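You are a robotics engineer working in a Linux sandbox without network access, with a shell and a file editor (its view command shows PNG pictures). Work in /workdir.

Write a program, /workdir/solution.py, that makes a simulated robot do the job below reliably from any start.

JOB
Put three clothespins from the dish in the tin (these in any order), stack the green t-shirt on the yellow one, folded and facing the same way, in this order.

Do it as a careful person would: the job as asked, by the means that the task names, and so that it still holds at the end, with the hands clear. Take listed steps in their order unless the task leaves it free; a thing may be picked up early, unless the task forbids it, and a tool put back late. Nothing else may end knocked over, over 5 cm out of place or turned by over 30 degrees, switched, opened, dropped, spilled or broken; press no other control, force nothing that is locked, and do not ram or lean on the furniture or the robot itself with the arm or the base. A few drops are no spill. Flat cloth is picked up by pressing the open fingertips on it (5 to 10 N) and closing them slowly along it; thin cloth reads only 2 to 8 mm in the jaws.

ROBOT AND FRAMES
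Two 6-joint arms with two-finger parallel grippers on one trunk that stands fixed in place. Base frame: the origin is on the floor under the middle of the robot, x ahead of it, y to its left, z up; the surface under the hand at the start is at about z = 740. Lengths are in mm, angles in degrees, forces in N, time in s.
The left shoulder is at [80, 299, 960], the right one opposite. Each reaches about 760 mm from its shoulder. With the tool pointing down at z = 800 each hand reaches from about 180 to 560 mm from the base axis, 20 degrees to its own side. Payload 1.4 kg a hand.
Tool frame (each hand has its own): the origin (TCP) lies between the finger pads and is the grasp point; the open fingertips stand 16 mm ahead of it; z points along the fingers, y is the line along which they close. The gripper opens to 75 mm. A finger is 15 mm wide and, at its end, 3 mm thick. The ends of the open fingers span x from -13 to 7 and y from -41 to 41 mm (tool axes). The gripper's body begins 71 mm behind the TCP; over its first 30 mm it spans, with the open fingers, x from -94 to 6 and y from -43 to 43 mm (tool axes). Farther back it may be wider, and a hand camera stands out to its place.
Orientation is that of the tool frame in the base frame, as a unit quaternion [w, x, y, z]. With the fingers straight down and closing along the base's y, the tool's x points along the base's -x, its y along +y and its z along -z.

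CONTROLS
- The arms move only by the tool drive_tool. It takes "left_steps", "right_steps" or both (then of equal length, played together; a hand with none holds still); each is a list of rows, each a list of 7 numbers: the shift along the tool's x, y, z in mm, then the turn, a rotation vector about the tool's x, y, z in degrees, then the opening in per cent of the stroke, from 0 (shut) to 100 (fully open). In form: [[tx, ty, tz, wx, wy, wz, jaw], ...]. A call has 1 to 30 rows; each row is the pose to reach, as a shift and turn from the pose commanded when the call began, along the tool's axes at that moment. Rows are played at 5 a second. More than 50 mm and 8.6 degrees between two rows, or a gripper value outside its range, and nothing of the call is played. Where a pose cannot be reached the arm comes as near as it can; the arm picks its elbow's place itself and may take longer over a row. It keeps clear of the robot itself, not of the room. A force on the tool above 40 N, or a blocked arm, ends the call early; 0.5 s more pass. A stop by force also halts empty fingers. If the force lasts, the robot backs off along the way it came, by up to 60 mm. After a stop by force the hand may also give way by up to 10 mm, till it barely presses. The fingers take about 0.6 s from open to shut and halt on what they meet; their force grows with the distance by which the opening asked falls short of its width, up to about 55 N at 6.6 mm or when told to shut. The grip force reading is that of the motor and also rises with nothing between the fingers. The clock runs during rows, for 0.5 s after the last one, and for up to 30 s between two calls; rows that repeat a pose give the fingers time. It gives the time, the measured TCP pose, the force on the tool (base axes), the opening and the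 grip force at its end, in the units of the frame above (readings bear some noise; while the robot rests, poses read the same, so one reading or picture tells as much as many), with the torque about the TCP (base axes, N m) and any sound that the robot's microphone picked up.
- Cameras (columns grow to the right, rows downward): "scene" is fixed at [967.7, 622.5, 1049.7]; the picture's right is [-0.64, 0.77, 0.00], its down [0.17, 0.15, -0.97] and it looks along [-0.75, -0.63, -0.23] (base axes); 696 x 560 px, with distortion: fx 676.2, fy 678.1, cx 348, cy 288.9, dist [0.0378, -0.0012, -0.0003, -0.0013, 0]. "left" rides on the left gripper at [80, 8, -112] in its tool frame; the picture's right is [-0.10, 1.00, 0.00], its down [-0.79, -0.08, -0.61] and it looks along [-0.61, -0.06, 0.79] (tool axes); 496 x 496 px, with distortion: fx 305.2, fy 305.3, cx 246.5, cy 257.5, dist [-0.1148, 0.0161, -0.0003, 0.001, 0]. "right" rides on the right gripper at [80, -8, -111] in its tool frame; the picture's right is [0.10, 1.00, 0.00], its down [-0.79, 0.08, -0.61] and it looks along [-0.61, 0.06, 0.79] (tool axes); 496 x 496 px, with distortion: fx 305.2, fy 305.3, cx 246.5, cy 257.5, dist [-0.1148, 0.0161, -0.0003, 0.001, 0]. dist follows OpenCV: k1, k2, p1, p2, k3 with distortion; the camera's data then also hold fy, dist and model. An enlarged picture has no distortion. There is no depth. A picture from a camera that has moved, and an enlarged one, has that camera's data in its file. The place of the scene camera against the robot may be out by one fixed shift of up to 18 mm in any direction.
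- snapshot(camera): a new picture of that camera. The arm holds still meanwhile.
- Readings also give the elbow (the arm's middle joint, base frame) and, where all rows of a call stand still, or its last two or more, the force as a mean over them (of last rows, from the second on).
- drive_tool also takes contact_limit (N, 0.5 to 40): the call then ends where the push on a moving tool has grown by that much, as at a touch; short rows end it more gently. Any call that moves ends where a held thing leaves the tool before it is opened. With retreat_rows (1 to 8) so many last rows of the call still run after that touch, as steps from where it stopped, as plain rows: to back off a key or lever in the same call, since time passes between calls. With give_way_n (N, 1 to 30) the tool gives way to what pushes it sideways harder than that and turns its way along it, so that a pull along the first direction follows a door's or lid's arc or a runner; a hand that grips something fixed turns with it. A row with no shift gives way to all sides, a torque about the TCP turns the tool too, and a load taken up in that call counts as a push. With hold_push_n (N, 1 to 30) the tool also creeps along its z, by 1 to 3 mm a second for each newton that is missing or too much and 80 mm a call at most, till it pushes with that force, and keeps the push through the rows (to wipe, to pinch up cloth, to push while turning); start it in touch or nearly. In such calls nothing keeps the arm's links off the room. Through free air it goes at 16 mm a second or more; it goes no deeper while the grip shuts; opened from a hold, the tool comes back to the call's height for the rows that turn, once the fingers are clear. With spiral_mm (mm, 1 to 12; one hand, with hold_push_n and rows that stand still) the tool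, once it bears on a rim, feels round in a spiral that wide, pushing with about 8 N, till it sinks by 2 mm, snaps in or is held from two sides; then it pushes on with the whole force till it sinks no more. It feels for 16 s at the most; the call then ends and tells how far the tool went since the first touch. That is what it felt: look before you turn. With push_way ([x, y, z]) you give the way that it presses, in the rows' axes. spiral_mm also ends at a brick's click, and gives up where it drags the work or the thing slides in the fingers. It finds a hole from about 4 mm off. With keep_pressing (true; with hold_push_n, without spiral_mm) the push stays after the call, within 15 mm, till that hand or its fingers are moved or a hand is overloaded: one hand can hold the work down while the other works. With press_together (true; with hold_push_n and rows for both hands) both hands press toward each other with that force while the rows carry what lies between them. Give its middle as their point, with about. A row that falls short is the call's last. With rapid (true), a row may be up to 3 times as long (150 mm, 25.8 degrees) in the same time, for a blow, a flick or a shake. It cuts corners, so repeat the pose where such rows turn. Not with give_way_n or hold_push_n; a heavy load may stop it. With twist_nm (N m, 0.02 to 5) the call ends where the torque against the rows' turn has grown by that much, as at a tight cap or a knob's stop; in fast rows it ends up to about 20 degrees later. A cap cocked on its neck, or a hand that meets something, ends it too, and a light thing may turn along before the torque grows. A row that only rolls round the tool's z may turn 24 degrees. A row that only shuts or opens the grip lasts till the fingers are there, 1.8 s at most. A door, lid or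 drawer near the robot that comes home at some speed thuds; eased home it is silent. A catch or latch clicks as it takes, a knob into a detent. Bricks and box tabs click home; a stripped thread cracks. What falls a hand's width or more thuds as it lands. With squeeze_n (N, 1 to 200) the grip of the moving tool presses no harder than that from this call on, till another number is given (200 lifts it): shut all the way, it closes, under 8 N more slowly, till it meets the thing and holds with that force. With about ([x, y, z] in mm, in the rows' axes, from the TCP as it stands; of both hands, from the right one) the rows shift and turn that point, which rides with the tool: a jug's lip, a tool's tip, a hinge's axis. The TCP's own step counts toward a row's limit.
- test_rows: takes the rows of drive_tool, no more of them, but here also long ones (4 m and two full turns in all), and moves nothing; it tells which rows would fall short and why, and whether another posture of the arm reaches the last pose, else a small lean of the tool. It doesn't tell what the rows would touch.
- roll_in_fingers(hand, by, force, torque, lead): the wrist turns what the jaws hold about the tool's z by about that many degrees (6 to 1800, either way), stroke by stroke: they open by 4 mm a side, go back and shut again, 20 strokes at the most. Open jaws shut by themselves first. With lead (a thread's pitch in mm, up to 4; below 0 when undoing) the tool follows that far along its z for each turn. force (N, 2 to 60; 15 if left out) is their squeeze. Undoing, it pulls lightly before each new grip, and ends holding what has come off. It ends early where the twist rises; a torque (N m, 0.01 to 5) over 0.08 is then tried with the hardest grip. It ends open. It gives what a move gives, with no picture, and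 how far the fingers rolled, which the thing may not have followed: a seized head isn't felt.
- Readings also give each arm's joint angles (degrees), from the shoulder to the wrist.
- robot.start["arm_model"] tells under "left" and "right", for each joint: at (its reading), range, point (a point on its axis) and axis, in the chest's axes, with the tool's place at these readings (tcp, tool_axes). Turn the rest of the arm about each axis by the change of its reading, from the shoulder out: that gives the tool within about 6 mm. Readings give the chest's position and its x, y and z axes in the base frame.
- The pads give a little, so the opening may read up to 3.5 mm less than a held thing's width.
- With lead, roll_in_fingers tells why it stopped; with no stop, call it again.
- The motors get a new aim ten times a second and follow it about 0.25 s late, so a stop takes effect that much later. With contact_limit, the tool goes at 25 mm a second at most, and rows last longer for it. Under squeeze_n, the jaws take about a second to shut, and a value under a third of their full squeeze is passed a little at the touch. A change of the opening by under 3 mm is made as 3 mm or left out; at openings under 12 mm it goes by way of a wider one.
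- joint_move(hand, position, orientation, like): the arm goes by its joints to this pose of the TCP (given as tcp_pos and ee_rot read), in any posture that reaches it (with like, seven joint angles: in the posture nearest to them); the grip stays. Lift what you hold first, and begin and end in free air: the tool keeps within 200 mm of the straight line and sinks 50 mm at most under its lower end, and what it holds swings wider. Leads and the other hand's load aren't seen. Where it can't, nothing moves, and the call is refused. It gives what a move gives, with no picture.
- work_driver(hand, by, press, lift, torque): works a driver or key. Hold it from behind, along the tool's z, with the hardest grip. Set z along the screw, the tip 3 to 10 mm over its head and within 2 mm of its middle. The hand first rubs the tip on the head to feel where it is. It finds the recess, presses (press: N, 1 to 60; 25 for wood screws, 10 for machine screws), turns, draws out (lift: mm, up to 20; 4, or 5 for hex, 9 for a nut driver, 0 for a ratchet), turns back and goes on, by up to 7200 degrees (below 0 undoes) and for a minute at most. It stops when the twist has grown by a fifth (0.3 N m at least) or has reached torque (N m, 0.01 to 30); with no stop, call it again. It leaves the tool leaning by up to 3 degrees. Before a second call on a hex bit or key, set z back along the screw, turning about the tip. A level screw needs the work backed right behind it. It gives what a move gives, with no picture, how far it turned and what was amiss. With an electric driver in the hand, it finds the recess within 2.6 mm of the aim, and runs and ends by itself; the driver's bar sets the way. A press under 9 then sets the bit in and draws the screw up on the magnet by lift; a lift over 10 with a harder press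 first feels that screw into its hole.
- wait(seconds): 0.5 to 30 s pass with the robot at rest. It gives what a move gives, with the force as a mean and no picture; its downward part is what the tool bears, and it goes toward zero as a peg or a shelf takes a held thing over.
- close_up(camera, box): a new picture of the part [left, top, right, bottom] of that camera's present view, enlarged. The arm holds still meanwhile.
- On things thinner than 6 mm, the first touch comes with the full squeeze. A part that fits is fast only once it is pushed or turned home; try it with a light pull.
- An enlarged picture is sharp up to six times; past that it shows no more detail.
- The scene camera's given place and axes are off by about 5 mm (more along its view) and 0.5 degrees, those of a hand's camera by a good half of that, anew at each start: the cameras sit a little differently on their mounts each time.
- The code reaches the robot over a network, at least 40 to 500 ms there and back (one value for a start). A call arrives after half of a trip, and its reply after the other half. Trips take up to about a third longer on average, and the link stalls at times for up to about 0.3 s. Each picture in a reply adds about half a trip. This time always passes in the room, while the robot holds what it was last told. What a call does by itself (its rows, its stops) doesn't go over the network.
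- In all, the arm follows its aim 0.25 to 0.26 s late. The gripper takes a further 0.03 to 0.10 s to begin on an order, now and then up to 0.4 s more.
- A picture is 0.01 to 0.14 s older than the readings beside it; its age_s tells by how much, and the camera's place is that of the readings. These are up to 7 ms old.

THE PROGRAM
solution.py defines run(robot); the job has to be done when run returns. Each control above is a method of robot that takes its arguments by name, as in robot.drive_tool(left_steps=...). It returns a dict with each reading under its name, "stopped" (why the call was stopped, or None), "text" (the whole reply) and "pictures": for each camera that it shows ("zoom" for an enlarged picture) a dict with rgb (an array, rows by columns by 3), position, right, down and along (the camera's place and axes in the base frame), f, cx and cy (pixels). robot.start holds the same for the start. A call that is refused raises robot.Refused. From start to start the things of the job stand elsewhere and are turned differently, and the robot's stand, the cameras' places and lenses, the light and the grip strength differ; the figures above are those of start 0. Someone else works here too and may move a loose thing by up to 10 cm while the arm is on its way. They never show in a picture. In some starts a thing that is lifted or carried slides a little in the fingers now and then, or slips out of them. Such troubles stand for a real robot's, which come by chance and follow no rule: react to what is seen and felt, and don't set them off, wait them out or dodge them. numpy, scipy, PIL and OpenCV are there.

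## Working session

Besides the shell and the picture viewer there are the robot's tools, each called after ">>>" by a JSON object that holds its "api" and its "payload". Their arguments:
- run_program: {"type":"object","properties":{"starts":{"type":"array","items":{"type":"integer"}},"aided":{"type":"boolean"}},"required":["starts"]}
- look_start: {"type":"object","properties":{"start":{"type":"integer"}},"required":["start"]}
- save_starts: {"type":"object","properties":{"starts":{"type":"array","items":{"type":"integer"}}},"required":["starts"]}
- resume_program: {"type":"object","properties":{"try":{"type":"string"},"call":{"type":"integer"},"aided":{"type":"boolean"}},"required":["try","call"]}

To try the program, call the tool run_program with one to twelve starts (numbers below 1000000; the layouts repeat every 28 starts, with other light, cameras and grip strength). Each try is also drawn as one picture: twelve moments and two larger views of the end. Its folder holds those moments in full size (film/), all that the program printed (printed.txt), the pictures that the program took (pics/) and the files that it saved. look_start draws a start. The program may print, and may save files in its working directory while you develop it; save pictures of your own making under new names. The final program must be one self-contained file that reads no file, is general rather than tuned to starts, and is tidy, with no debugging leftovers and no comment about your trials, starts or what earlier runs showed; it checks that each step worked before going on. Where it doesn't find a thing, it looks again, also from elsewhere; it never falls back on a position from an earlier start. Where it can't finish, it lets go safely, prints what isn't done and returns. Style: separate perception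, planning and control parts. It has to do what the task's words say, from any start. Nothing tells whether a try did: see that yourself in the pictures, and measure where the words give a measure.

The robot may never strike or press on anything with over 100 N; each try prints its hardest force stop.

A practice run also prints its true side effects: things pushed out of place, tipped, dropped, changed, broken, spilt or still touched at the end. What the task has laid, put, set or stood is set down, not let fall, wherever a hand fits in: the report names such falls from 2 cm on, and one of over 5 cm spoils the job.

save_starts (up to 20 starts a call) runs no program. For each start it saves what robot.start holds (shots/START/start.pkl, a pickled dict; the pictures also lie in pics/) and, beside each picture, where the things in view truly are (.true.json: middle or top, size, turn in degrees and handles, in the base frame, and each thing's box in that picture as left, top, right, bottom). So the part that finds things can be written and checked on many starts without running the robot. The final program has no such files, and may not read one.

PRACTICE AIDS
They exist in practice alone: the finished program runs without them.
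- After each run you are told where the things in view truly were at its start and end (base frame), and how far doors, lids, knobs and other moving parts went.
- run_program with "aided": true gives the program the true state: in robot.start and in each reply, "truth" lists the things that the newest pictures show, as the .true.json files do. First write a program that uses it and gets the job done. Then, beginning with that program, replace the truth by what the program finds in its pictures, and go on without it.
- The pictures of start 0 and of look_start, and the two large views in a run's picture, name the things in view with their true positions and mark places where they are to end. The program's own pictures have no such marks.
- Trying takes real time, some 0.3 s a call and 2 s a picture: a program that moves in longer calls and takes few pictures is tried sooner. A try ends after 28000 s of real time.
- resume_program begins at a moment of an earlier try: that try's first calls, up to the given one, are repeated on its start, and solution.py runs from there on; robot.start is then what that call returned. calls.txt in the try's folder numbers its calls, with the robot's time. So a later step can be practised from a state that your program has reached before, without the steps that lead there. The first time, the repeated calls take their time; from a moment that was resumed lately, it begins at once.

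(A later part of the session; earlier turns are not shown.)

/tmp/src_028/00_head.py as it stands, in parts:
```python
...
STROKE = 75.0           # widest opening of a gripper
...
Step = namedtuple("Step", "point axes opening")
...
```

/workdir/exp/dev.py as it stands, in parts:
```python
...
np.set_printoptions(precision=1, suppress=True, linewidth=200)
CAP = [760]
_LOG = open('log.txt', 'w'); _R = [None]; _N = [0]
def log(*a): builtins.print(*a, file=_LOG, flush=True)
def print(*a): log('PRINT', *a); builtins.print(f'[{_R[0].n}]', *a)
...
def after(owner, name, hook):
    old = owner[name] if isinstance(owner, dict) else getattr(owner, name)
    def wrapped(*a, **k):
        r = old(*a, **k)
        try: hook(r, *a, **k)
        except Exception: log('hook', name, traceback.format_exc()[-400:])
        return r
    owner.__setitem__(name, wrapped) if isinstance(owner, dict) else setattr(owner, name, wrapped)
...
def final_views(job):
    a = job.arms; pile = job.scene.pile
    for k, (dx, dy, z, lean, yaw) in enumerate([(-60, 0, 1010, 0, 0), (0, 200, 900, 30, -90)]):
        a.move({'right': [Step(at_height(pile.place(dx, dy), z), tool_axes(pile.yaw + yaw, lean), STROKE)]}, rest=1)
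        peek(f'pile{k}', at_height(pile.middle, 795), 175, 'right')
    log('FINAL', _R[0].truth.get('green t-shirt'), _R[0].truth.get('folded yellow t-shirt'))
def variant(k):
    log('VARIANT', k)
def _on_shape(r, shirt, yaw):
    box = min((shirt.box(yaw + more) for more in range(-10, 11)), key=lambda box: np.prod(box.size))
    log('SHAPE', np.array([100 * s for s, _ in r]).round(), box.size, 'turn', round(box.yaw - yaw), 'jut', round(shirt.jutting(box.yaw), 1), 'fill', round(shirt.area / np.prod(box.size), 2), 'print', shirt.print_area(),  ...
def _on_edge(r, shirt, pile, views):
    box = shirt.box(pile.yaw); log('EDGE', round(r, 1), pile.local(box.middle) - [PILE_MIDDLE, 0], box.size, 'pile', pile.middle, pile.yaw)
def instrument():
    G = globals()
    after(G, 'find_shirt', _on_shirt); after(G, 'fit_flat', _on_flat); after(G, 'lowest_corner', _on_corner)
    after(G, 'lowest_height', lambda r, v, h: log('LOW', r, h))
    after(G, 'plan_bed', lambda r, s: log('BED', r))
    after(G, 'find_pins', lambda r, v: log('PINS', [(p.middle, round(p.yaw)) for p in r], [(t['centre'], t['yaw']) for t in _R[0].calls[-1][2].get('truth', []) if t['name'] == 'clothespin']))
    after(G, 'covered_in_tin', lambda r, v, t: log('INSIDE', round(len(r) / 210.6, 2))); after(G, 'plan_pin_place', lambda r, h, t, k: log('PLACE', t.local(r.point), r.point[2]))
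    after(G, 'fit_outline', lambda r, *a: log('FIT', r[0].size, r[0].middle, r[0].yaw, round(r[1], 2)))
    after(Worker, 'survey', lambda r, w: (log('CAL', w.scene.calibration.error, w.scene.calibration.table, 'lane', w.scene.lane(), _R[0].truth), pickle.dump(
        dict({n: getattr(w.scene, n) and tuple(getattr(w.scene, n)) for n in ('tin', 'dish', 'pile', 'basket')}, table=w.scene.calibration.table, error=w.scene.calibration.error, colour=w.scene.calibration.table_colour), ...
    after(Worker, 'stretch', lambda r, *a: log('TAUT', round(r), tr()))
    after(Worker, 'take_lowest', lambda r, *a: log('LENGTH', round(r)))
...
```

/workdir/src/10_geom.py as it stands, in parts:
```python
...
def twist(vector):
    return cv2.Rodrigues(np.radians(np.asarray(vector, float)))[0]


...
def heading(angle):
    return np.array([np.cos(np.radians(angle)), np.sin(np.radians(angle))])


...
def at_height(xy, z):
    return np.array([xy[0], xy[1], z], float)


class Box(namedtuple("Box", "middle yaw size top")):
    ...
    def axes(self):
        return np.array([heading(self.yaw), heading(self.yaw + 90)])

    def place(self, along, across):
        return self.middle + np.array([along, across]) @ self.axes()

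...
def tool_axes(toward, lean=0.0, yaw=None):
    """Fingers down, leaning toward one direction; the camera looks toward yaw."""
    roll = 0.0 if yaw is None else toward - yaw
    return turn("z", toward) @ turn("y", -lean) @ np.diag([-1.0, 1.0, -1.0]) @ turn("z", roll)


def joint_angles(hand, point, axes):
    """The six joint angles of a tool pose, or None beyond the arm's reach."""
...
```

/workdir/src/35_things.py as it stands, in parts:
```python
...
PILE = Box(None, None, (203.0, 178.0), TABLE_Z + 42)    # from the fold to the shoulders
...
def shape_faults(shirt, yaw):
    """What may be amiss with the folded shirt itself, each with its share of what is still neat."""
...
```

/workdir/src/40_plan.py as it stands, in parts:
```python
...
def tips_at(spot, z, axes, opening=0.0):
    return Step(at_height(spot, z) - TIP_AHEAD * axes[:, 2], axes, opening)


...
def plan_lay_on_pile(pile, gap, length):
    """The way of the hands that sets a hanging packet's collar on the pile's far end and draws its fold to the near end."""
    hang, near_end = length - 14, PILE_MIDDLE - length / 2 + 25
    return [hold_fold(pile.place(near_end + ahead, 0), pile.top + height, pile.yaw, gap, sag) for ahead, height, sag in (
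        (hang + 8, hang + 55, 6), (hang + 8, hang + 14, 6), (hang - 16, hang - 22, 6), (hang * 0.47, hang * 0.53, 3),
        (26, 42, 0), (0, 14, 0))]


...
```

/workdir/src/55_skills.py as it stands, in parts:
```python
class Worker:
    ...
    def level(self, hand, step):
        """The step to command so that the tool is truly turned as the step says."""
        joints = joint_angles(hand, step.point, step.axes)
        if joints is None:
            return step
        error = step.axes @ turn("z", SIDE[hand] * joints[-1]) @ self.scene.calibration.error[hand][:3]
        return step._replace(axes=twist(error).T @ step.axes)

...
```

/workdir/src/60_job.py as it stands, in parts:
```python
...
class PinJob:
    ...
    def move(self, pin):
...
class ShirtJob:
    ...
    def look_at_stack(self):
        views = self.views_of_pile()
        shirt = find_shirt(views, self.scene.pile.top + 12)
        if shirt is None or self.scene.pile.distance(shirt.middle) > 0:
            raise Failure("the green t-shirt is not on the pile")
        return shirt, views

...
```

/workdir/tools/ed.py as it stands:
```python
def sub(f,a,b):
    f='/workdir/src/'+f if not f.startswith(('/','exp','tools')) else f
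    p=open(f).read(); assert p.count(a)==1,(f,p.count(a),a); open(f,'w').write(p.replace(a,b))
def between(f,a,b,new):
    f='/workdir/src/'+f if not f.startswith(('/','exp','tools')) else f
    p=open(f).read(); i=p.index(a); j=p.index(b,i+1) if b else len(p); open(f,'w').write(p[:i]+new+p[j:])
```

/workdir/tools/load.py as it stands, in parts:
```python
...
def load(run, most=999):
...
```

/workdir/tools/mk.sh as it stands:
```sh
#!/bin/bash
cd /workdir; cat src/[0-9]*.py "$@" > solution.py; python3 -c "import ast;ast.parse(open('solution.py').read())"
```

View /workdir/v/st.jpg

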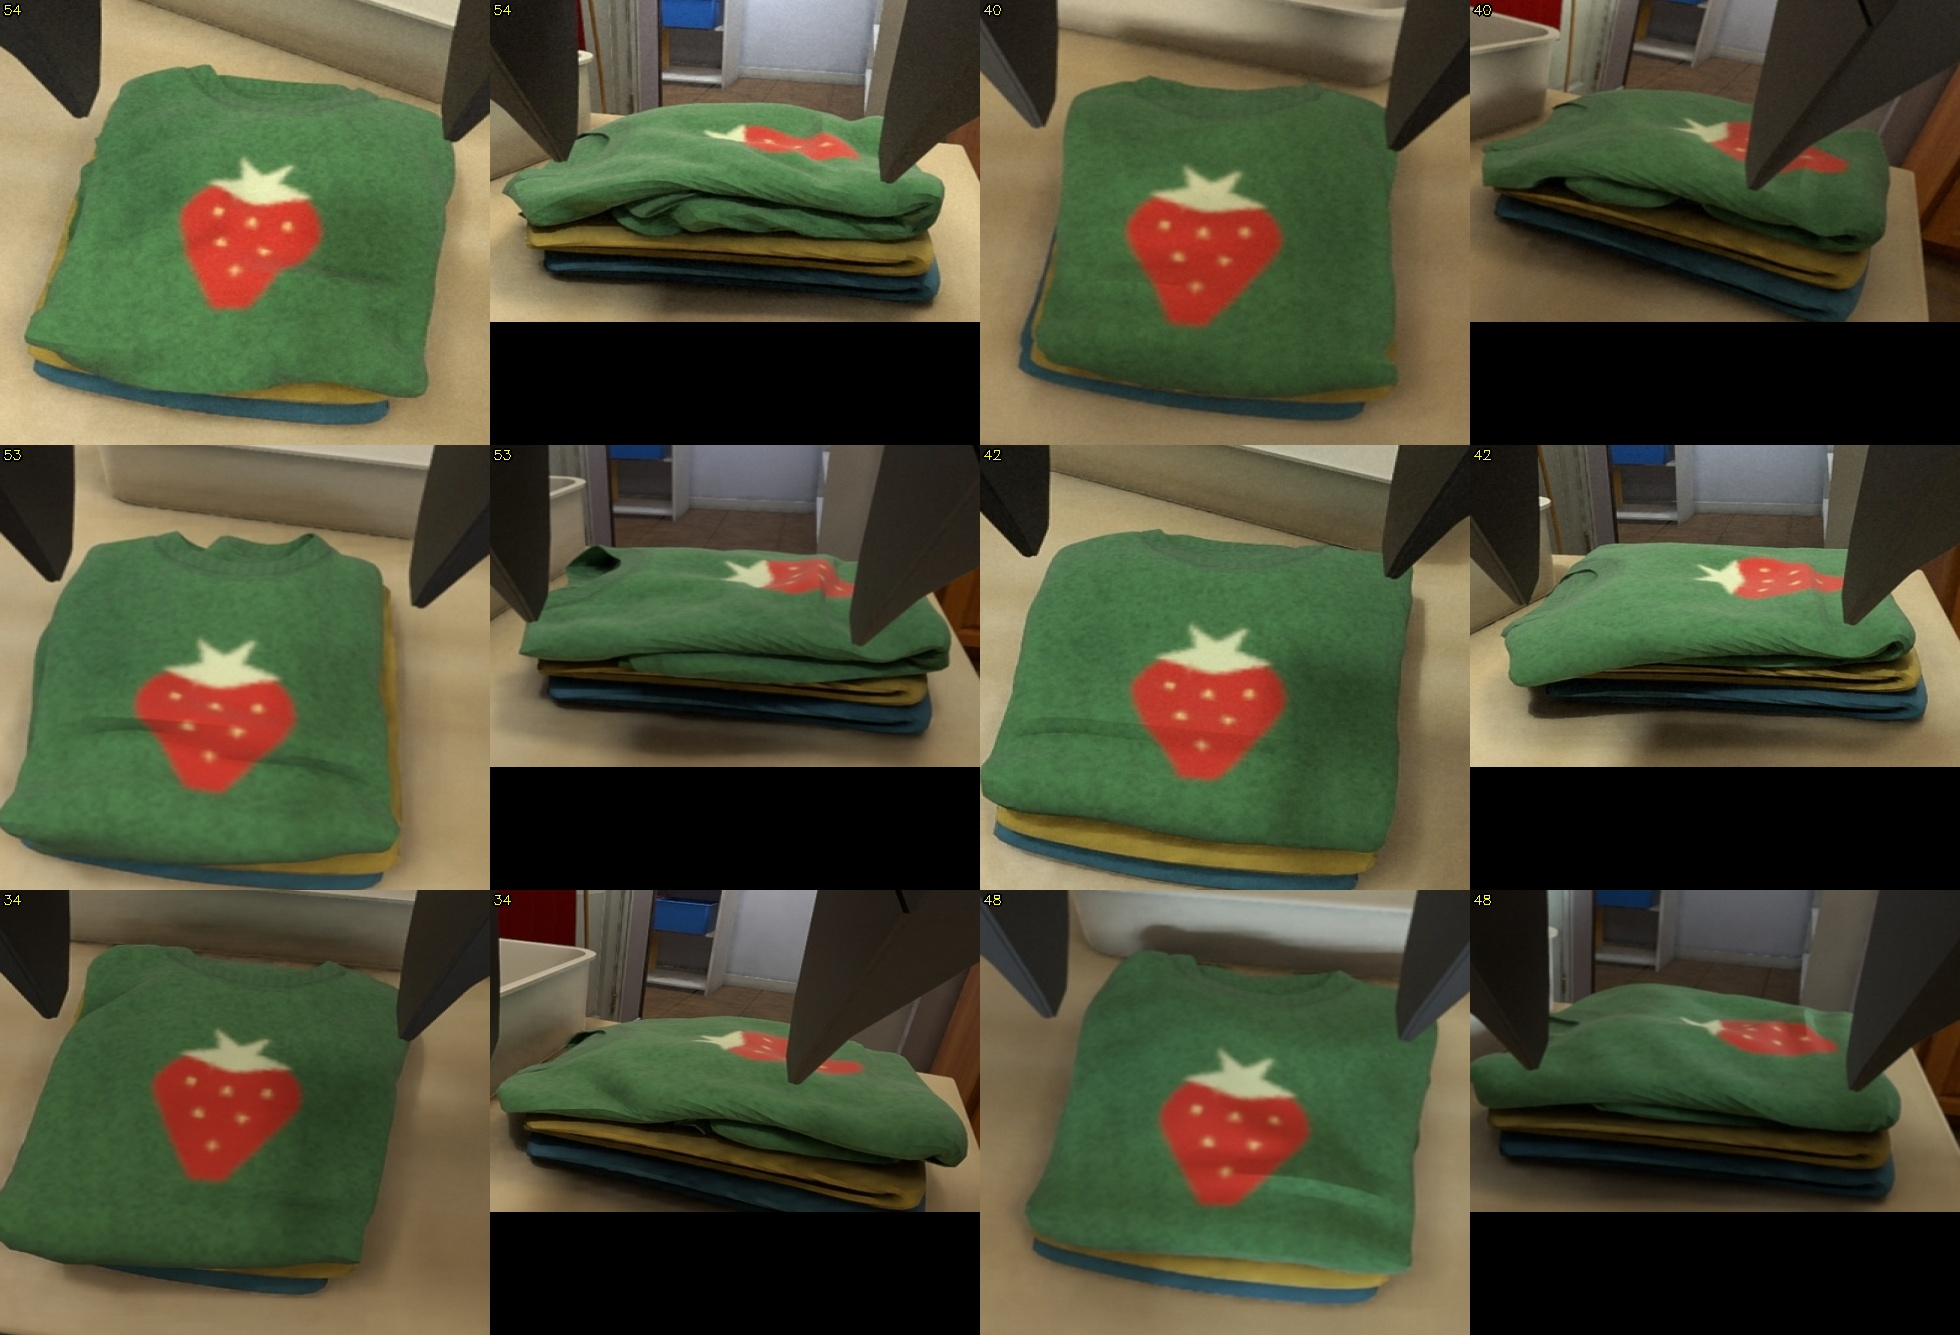

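```bash
cd /workdir && cat src/10_geom.py && cat src/35_things.py
```

```text
# ----------------------------------------------------------------------------
# Geometry
# ----------------------------------------------------------------------------

JOINT_LIMITS = np.array([[-145, 170], [-85, 115], [5, 172], [-86, 86], [5, 175], [-115, 115]])
UPPER_ARM, FOREARM, FOREARM_BEND = 264.0, 252.2, 13.76
WRIST, HAND_LENGTH, HAND_OFFSET = 74.0, 166.3, 44.0
LONGEST_REACH = 506.0   # shoulder to wrist
CAMERA = np.array([80.0, 0.0, -112.0])
TRUNK_FRONT, TRUNK_TOP = 197.0, 886.0   # a hand camera keeps ahead of the one or above the other


def turn(axis, angle):
    c, s = np.cos(np.radians(angle)), np.sin(np.radians(angle))
    if axis == "y":
        return np.array([[c, 0, s], [0, 1, 0], [-s, 0, c]])
    return np.array([[c, -s, 0], [s, c, 0], [0, 0, 1]])


def twist(vector):
    return cv2.Rodrigues(np.radians(np.asarray(vector, float)))[0]


def twist_between(axes, other):
    """The rotation vector, in the first axes, that turns them into the other."""
    return Rotation.from_matrix(axes.T @ other).as_rotvec(degrees=True)


def unit(v):
    v = np.asarray(v, float)
    return v / max(np.linalg.norm(v), 1e-9)


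def heading(angle):
    return np.array([np.cos(np.radians(angle)), np.sin(np.radians(angle))])


def angle_of(v):
    return float(np.degrees(np.arctan2(v[1], v[0])))


def normal_of(v):
    """The vector turned a quarter turn to the left."""
    return np.array([-v[1], v[0]])


def wrap(angle, period=360.0):
    return (angle + period / 2) % period - period / 2


def at_height(xy, z):
    return np.array([xy[0], xy[1], z], float)


class Box(namedtuple("Box", "middle yaw size top")):
    """A thing that stands on the table; its first side lies along yaw."""

    def axes(self):
        return np.array([heading(self.yaw), heading(self.yaw + 90)])

    def place(self, along, across):
        return self.middle + np.array([along, across]) @ self.axes()

    def local(self, points):
        return (np.asarray(points)[..., :2] - self.middle) @ self.axes().T

    def corners(self):
        return self.middle + np.array([[1, 1], [-1, 1], [-1, -1], [1, -1]]) * self.size / 2 @ self.axes()

    def distance(self, points):
        return np.linalg.norm(np.maximum(np.abs(self.local(points)) - np.array(self.size) / 2, 0), axis=-1)


def arm_base(hand):
    return np.array([60.0, 300.0 * SIDE[hand]])


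def bearing(hand, point):
    return angle_of(np.asarray(point)[:2] - arm_base(hand))


def tool_axes(toward, lean=0.0, yaw=None):
    """Fingers down, leaning toward one direction; the camera looks toward yaw."""
    roll = 0.0 if yaw is None else toward - yaw
    return turn("z", toward) @ turn("y", -lean) @ np.diag([-1.0, 1.0, -1.0]) @ turn("z", roll)


def joint_angles(hand, point, axes):
    """The six joint angles of a tool pose, or None beyond the arm's reach."""
    wrist = point - HAND_LENGTH * axes[:, 2] - HAND_OFFSET * axes[:, 0]
    offset = wrist[:2] - arm_base(hand)
    swing = angle_of(offset)
    local = turn("z", -swing) @ axes
    yaw = np.degrees(np.arcsin(np.clip(local[1, 2], -1, 1)))
    pitch = np.degrees(np.arctan2(-local[2, 2], local[0, 2]))
    out, up = np.array([np.linalg.norm(offset) - 20, wrist[2] - 960]) - WRIST * heading(-pitch)
    span = np.hypot(out, up)
    if not 60 < span < LONGEST_REACH:
        return None
    bend = np.arccos((span ** 2 - UPPER_ARM ** 2 - FOREARM ** 2) / (2 * UPPER_ARM * FOREARM))
    shoulder = np.degrees(np.arctan2(out, up) - np.arctan2(
        FOREARM * np.sin(bend), UPPER_ARM + FOREARM * np.cos(bend)))
    elbow = np.degrees(bend) + FOREARM_BEND
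    rest = (turn("y", pitch) @ turn("z", yaw)).T @ local
    roll = np.degrees(np.arctan2(rest[2, 1], rest[1, 1]))
    side = SIDE[hand]
    return np.array([-side * swing, shoulder, elbow, pitch - shoulder - elbow + 90,
                     90 + side * yaw, -side * roll])


def clear_of_trunk(point, axes, margin=0.0):
    camera = point + axes @ CAMERA
    return camera[0] > TRUNK_FRONT + margin or camera[2] > TRUNK_TOP + margin


def reachable(hand, point, axes, margin=0.0):
    q = joint_angles(hand, point, axes)
    return q is not None and clear_of_trunk(point, axes, margin) and bool(
        np.all((q > JOINT_LIMITS[:, 0] + margin) & (q < JOINT_LIMITS[:, 1] - margin)))


def within_reach(hand, point, axes, swings=(0, -15, 15, -30, 30, -50, 50)):
    """The tool axes, leaned and rolled, and at worst swung round, just enough for the arm to reach the point."""
    toward = bearing(hand, point)
    for swing, lean in product(swings, sorted(range(-60, 126, 2), key=lambda lean: max(lean, -4 * lean))):
        leaned = turn("z", toward) @ turn("y", -lean) @ turn("z", SIDE[hand] * swing - toward) @ axes
        q = joint_angles(hand, point, leaned)
        if q is not None:
            excess = q[-1] - np.clip(q[-1], *(JOINT_LIMITS[-1] + [1, -1]))
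            leaned = leaned @ turn("z", SIDE[hand] * excess)
            if reachable(hand, point, leaned):
                return leaned
    raise Failure(f"the {hand} arm does not reach {np.round(point)}")


def tilt_and_roll(hand, start, goal):
    """The tilt about x and y, then the roll, from one step to another, the way round that the wrist can go."""
    local = start.axes.T @ goal.axes
    tilt = unit(np.cross(UP, local[:, 2])) * np.degrees(np.arccos(np.clip(local[2, 2], -1, 1)))
    roll = angle_of((twist(tilt).T @ local)[:, 0])
    joints = [joint_angles(hand, step.point, step.axes) for step in (start, goal)]
    if all(q is not None for q in joints):
        by_wrist = SIDE[hand] * (joints[0][-1] - joints[1][-1])
        roll = by_wrist + wrap(roll - by_wrist)
    return tilt + roll * UP


# ----------------------------------------------------------------------------
# Perception: tin, dish, pins, pile and basket
# ----------------------------------------------------------------------------

TIN = Box(None, None, (127.0, 107.0), TABLE_Z + 45)
DISH = Box(None, None, (168.0, 108.0), TABLE_Z + 8)
PIN = Box(None, None, (78.0, 18.0), TABLE_Z + 20)
PILE = Box(None, None, (203.0, 178.0), TABLE_Z + 42)    # from the fold to the shoulders
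PILE_MIDDLE, PILE_SIZE = 10.0, (229.0, 189.0)           # of the whole pile, along from the middle of that box
BASKET = Box(None, None, (324.0, 254.0), TABLE_Z + 100)
WORKTOP = ((220, -620), (680, 620))
NEAT_WITHIN, NEAT_JUT = 25.0, 15.0                      # how far a neat fold may be off the pile, and may stick out
PRINT_AREA, PRINT_BELOW_COLLAR = 3200.0, 149.0          # of the red print on a smooth shirt


def edge_field(view, z, image, where):
    """Strength and doubled direction of an image's edges, as complex numbers on the grid."""
    layers = cv2.GaussianBlur(from_above(view, np.dstack([where, image]), z), (0, 0), 0.6)
    slope = np.gradient(layers[..., 1:], axis=0) + 1j * np.gradient(layers[..., 1:], axis=1)
    strength = np.sqrt((np.abs(slope) ** 2).sum(-1)) + 1e-6
    return (slope ** 2).sum(-1) / strength / (strength + 0.08) * shrunk(layers[..., 0] > 0.99, 1)


def fit_outline(field, shape, region):
    """The box whose sides run along the most edges, and the mean strength of these."""
    length, width = shape.size
    along, across = (np.linspace(-0.4 * size, 0.4 * size, int(size / 2)) for size in shape.size)
    sides = np.array([(s * length / 2, t, 1) for s in (-1, 1) for t in across]
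                     + [(t, s * width / 2, -1) for s in (-1, 1) for t in along])
    reach = int(np.hypot(length, width) / 2 / CELL) + 1
    allowed = np.all((GRID >= region[0]) & (GRID <= region[1]), axis=-1)
    window = tuple(slice(max(cells.min() - reach, 0), cells.max() + reach) for cells in np.nonzero(allowed))
    field = cv2.GaussianBlur(np.dstack([field.real, field.imag])[window].astype(np.float32), (0, 0), 1.0)

    def best_place(yaw):
        kernel = np.zeros((2 * reach + 1,) * 2, np.float32)
        cells = np.round(sides[:, :2] @ [heading(yaw), heading(yaw + 90)] / CELL).astype(int) + reach
        np.add.at(kernel, tuple(cells.T), sides[:, 2] / len(sides))
        facing = cv2.transform(field, heading(2 * yaw)[None])
        scores = cv2.filter2D(facing, -1, kernel, borderType=cv2.BORDER_CONSTANT) * allowed[window]
        return float(scores.max()), yaw, int(scores.argmax())

    _, yaw, _ = max(best_place(yaw) for yaw in range(0, 180, 4))
    fit, yaw, cell = max(best_place(yaw + more) for more in np.arange(-3, 3.1, 0.75))
    return shape._replace(middle=GRID[window].reshape(-1, 2)[cell], yaw=wrap(yaw, 180)), fit


def find_container(views, shape, region, least_fit):
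    """An open, plain-coloured container, by the edges that the views show at the height of its rim."""
    field = 0
    for view in views:
        coloured = sum(view.mask(colour) for colour in ("green", "red", "yellow", "blue"))
        plain = view.clear & ~grown(shrunk(coloured, 1), 3)
        field = field + edge_field(view, shape.top - 1, np.log(view.rgb + 8.0), plain)
    box, fit = fit_outline(field, shape, region)
    return box if fit > least_fit else None


def find_slab(views, colour, shape, region, least_fit):
    """A flat, oblong thing, by the outline of its colour."""
    z = TABLE_Z + 0.78 * (shape.top - TABLE_Z)
    field = sum(edge_field(view, z, cv2.blur(np.float32(view.mask(colour)), (3, 3)), view.clear) for view in views)
    box, fit = fit_outline(field, shape, region)
    return box if fit > least_fit else None


def around(point, distance):
    return np.asarray(point)[:2] - distance, np.asarray(point)[:2] + distance


def find_pins(view):
    """The clothespins that a view shows whole."""
    pins, hidden, cloth = [], grown(~view.clear, 2), grown(view.mask("green"), 3)
    for blob in blobs(shrunk(grown(view.mask("red"), 1), 1), 40):
        flat = view.hit(view.rays(outline_of(blob)), PIN.top - 7).astype(np.float32)
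        middle, size, _ = cv2.minAreaRect(flat)
        if (not (66 < max(size) < 240 and min(size) > 12 and 200 < middle[0] < 760)
                or (blob & hidden).any() or cloth[grown(blob, 2) & ~blob].mean() > 0.4):
            continue
        if max(size) < 100 and min(size) < 46:
            moments = cv2.moments(flat)
            yaw = angle_of([moments["mu20"] - moments["mu02"], 2 * moments["mu11"]]) / 2
            pins.append(PIN._replace(middle=np.array(middle), yaw=yaw))
        else:
            pins += touching_pins(GRID[from_above(view, blob, PIN.top - 7) > 0.5])
    return pins


def touching_pins(cells):
    """The pins that make up one red patch, the one that lies the most apart first."""
    def fit(pin):
        distance = pin.distance(cells)
        return (distance == 0).sum() - 0.3 * ((distance > 0) & (distance < 6)).sum()

    pins = []
    while 150 < len(cells) < 1500 and len(pins) < 3:
        pins.append(max((PIN._replace(middle=cell, yaw=yaw) for cell in cells[::5] for yaw in range(0, 180, 6)), key=fit))
        cells = cells[pins[-1].distance(cells) > 4]
    return pins


def covered_in_tin(view, tin):
    """The cells of the tin, along and across it, that a view from above shows red."""
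    return tin.local(GRID[(from_above(view, view.mask("red"), PIN.top - 4) > 0.5) & (tin.distance(GRID) == 0)])


def shape_faults(shirt, yaw):
    """What may be amiss with the folded shirt itself, each with its share of what is still neat."""
    box = min((shirt.box(yaw + more) for more in range(-10, 11)), key=lambda box: np.prod(box.size))
    along, across = box.local(GRID[shirt.emblem].mean(0)) if shirt.emblem.any() else box.size
    return [(np.abs(box.size - np.array(PILE_SIZE)).max() / NEAT_WITHIN, "is not folded to the pile's size"),
            (max(shirt.jutting(box.yaw) / NEAT_JUT, (1 - shirt.area / np.prod(box.size)) / 0.2), "is not square"),
            ((PRINT_AREA - shirt.print_area()) / 1150, "is not smooth"),
            (max(abs(box.size[0] / 2 - along - PRINT_BELOW_COLLAR), abs(across)) / 21, "does not show its collar in the middle")]


def edge_error(shirt, pile, views):
    """How far the folded shirt's edges lie from the pile's at the most, as it was found and as it still shows."""
    box = shirt.box(pile.yaw)
    offset, excess = pile.local(box.middle) - [PILE_MIDDLE, 0], box.size - np.array(PILE_SIZE)
    (yellow,), _ = vote(views, lambda view: [view.mask("yellow")], pile.top - 4)
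    bare = box.distance(GRID[shrunk(yellow > 0.6, 3) & (pile.distance(GRID) < 120)])
    return max((np.abs(offset) + np.abs(excess) / 2).max(), np.percentile(bare, 90) if len(bare) > 100 else 0)


class Scene:
    """Where the things stand on the table."""

    def __init__(self, views):
        self.calibration = Calibration(views)
        self.tin = find_container(views, TIN, WORKTOP, 1.0)
        self.dish = find_slab(views, "blue", DISH, WORKTOP, 0.4)
        self.pile = find_slab(views, "yellow", PILE, WORKTOP, 0.3)
        behind = ((560 if self.pile is None else self.pile.middle[0] + 266, -640), (920, 640))
        self.basket = find_container(views, BASKET, behind, 0.3)

    def missing(self):
        return [name for name in ("tin", "dish", "pile") if getattr(self, name) is None]

    def obstacles(self, z=TABLE_Z):
        """What fingers at some height keep off: the things, with some room round them, and the drop at the table's edge."""
        pile = self.pile._replace(middle=self.pile.place(PILE_MIDDLE, 0), size=np.add(PILE_SIZE, (0, 3)))
        tin = self.tin._replace(size=np.add(self.tin.size, 8), top=self.tin.top + 6)
        basket = self.basket and self.basket._replace(size=np.add(self.basket.size, 12), top=self.basket.top + 6)
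        near, _, yaw = self.calibration.table
        drop = Box([near, 0] - heading(yaw) * 204, yaw, (400, 1600), TABLE_Z)
        return [box for box in (tin, self.dish, pile, basket, drop) if box is not None and box.top >= z]

    def lane(self):
        """The right and the left bound of the free table between pile and tin."""
        return self.pile.corners()[:, 1].max() + 10, self.tin.corners()[:, 1].min() - 5

    def lane_middle(self):
        return float(np.mean(self.lane()))
```

```bash
cd /workdir && cat tools/load.py | head -20; grep -h SHIFT runs/028_*/log.txt | cut -c1-90 | head -20
cat > /tmp/t14.py <<'E'
import sys; sys.path.insert(0,'/workdir/tools')
exec(open('/workdir/tools/load.py').read())
np.set_printoptions(precision=0,suppress=True)
for mid,yaw in (((400,-230),0),((380,-210),-5),((430,-200),5)):
    pile=PILE._replace(middle=np.array(mid,float),yaw=yaw)
    for th in (0,15,25,35):
        out=[]
        for steps in plan_lay_on_pile(pile,135,225)[-2:]:
            for h,s in steps.items():
                tips=s.point+16*s.axes[:,2]; ax=twist(at_height(heading(yaw+90),0)*-th)@s.axes
                out.append(joint_angles(h,tips-16*ax[:,2],ax))
        print(mid,th,*out[-2:])
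E
timeout 60 python3 /tmp/t14.py
```

```text
"""exec this: gives src/* and load(run) -> views (in order), truth"""
import sys,glob,pickle,json,os,time
sys.path.insert(0,'/workdir/tools'); from mont import mont
for _f in sorted(glob.glob('/workdir/src/[0-9]*.py')): exec(compile(open(_f).read(),_f,'exec'))
np.set_printoptions(precision=1,suppress=True,linewidth=190)
def load(run, most=999):
    calls=pickle.load(open(run+'/log.pkl','rb')); s=run.split('start')[1]
    files=[f for f in sorted(glob.glob(run+'/pics/*.png'),key=lambda f:int(os.path.basename(f).split('_')[0])) if not os.path.basename(f).startswith('000')]
    last=None; views=[]; truth={}; k=0
    try: last=pickle.load(open(run+'/start.pkl','rb'))
    except Exception:
        if os.path.exists(f'/workdir/shots/{s}/start.pkl'): last=pickle.load(open(f'/workdir/shots/{s}/start.pkl','rb'))
    for n,(name,kw,rep,pics) in enumerate(calls):
        if 'left_tcp_pos' in rep: last=rep
        for t in rep.get('truth',[]):
            if t['name']=='clothespin':
                P=truth.setdefault('pins',[])
                if len(P)<3 and all(np.linalg.norm(np.array(p['centre'])-t['centre'])>10 for p in P): P.append(t)
            truth.setdefault(t['name'],t)
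        for cam,p in pics.items():
SHIFT [-0.  0.] [ 428. -300.] 0.75 128.7551800834837 228.96520832568447 {'name': 'folded y
SHIFT [-0.  0.] [ 368. -270.] 0.75 114.40257232067191 210.30075790135592 {'name': 'folded 
SHIFT [-1.8 35. ] [ 430. -386.] 2.25 139.34523762075577 218.22216817682335 {'name': 'folde
SHIFT [-0.  0.] [ 424. -340.] 5.5 139.34523762075577 218.22216817682335 {'name': 'folded y
SHIFT [-4.4 84.9] [ 420. -444.] 2.5 130.356688476182 215.65527174241322 {'name': 'folded y
SHIFT [-0.  0.] [ 418. -352.] 4.75 130.356688476182 215.65527174241322 {'name': 'folded ye
SHIFT [-0.  0.] [ 396. -284.] 0.0 145.08062419270826 216.73778229971808 {'name': 'folded y
SHIFT [-1. 20.] [ 422. -356.] 0.75 111.00413216084813 218.20018906772958 {'name': 'folded 
SHIFT [-0.  0.] [ 422. -332.] 3.25 111.00413216084813 218.20018906772958 {'name': 'folded 
SHIFT [ -5.5 104.9] [ 430. -472.] 6.5 132.03168660548954 215.8314216794056 {'name': 'folde
SHIFT [-0.  0.] [ 422. -362.] 8.75 132.03168660548954 215.8314216794056 {'name': 'folded y
SHIFT [-4.2 79.9] [ 446. -358.] -13.5 128.43771162512041 215.67650922971546 {'name': 'fold
SHIFT [-0.3  5. ] [ 460. -274.] -11.25 128.43771162512041 215.67650922971546 {'name': 'fol
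SHIFT [-0.  0.] [ 464. -260.] -9.5 128.43771162512041 215.67650922971546 {'name': 'folded 
(400, -230) 0 [ 58.  50.  74.  31.  75. -29.] [ -10.   14.  131.   41.   62. -102.]
(400, -230) 15 [ 62.  44.  88.  16.  89. -31.] [ -12.    3.  146.   23.   59. -104.]
(400, -230) 25 [ 66.  42.  95.   6.  98. -33.] [ -14.   -3.  156.   10.   56. -106.]
(400, -230) 35 [ 69.  42. 101.  -4. 107. -37.] [ -17.   -5.  166.   -7.   53. -107.]
(380, -210) 0 [ 57.  44.  85.  28.  73. -35.] [ -5.   6. 140.  33.  61. -90.]
(380, -210) 15 [ 62.  38.  98.  12.  86. -36.] [ -5.  -6. 156.  16.  61. -90.]
(380, -210) 25 [ 65.  36. 106.   1.  94. -38.] [ -5. -13. 166.   2.  61. -90.]
(380, -210) 35 [ 68.  36. 112. -10. 103. -41.] [ -5. -16. 176. -15.  61. -90.]
(430, -200) 0 [ 54.  48.  78.  29.  76. -28.] [  -4.   21.  122.   43.   61. -101.]
(430, -200) 15 [ 59.  43.  90.  15.  90. -30.] [  -6.   10.  138.   23.   59. -103.]
(430, -200) 25 [ 62.  41.  97.   6.  99. -32.] [  -8.    5.  148.    9.   56. -104.]
(430, -200) 35 [ 66.  41. 102.  -4. 108. -35.] [  -9.    3.  158.   -9.   54. -105.]
```

```bash
cd /workdir && python3 - <<'E'
exec(open('tools/ed.py').read())
f='exp/dev.py'
sub(f,"CAP = [760]","CAP = [1300]")
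sub(f,"""    log('VARIANT', k)
""","""    log('VARIANT', k)
    G = globals(); old = G['plan_lay_on_pile']
    def leaned(pile, gap, length):
        out = []
        for pair, th in zip(old(pile, gap, length), (0, 0, 0, 12, 24, 24)):
            R = twist(at_height(heading(pile.yaw + 90), 0) * -th)
            out.append({h: Step(s.point + 16 * (s.axes[:, 2] - R @ s.axes[:, 2]), R @ s.axes, 0.0) for h, s in pair.items()})
        return out
    if k % 2: G['plan_lay_on_pile'] = leaned
    def stroke(r, job):
        w, pile = job.worker, job.scene.pile; z = pile.top + (24 if k // 2 % 2 else 16)
        at = lambda along, up: w.level('right', tips_at(pile.place(along, 0), z + up, tool_axes(pile.yaw, 30), STROKE))
        w.arms.move({'right': [at(40, 120), at(40, 30)]}); log('STROKE', z - pile.top)
        w.arms.move({'right': [at(35, 0), at(-75, -2), at(-90, 20), at(-90, 120)]}, speed=60)
        shirt, views = job.look_at_stack(); shape_faults(shirt, pile.yaw); final_views(job)
    after(ShirtJob, 'do', stroke)
""")
E
tools/mk.sh exp/dev.py; python3 -c "print([ (k,k%28,k%2,k//2%2) for k in (57,58,59,60,61,63,64,66,67,69,74,75)])"
```

```text
[(57, 1, 1, 0), (58, 2, 0, 1), (59, 3, 1, 1), (60, 4, 0, 0), (61, 5, 1, 0), (63, 7, 1, 1), (64, 8, 0, 0), (66, 10, 0, 1), (67, 11, 1, 1), (69, 13, 1, 0), (74, 18, 0, 1), (75, 19, 1, 1)]
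```

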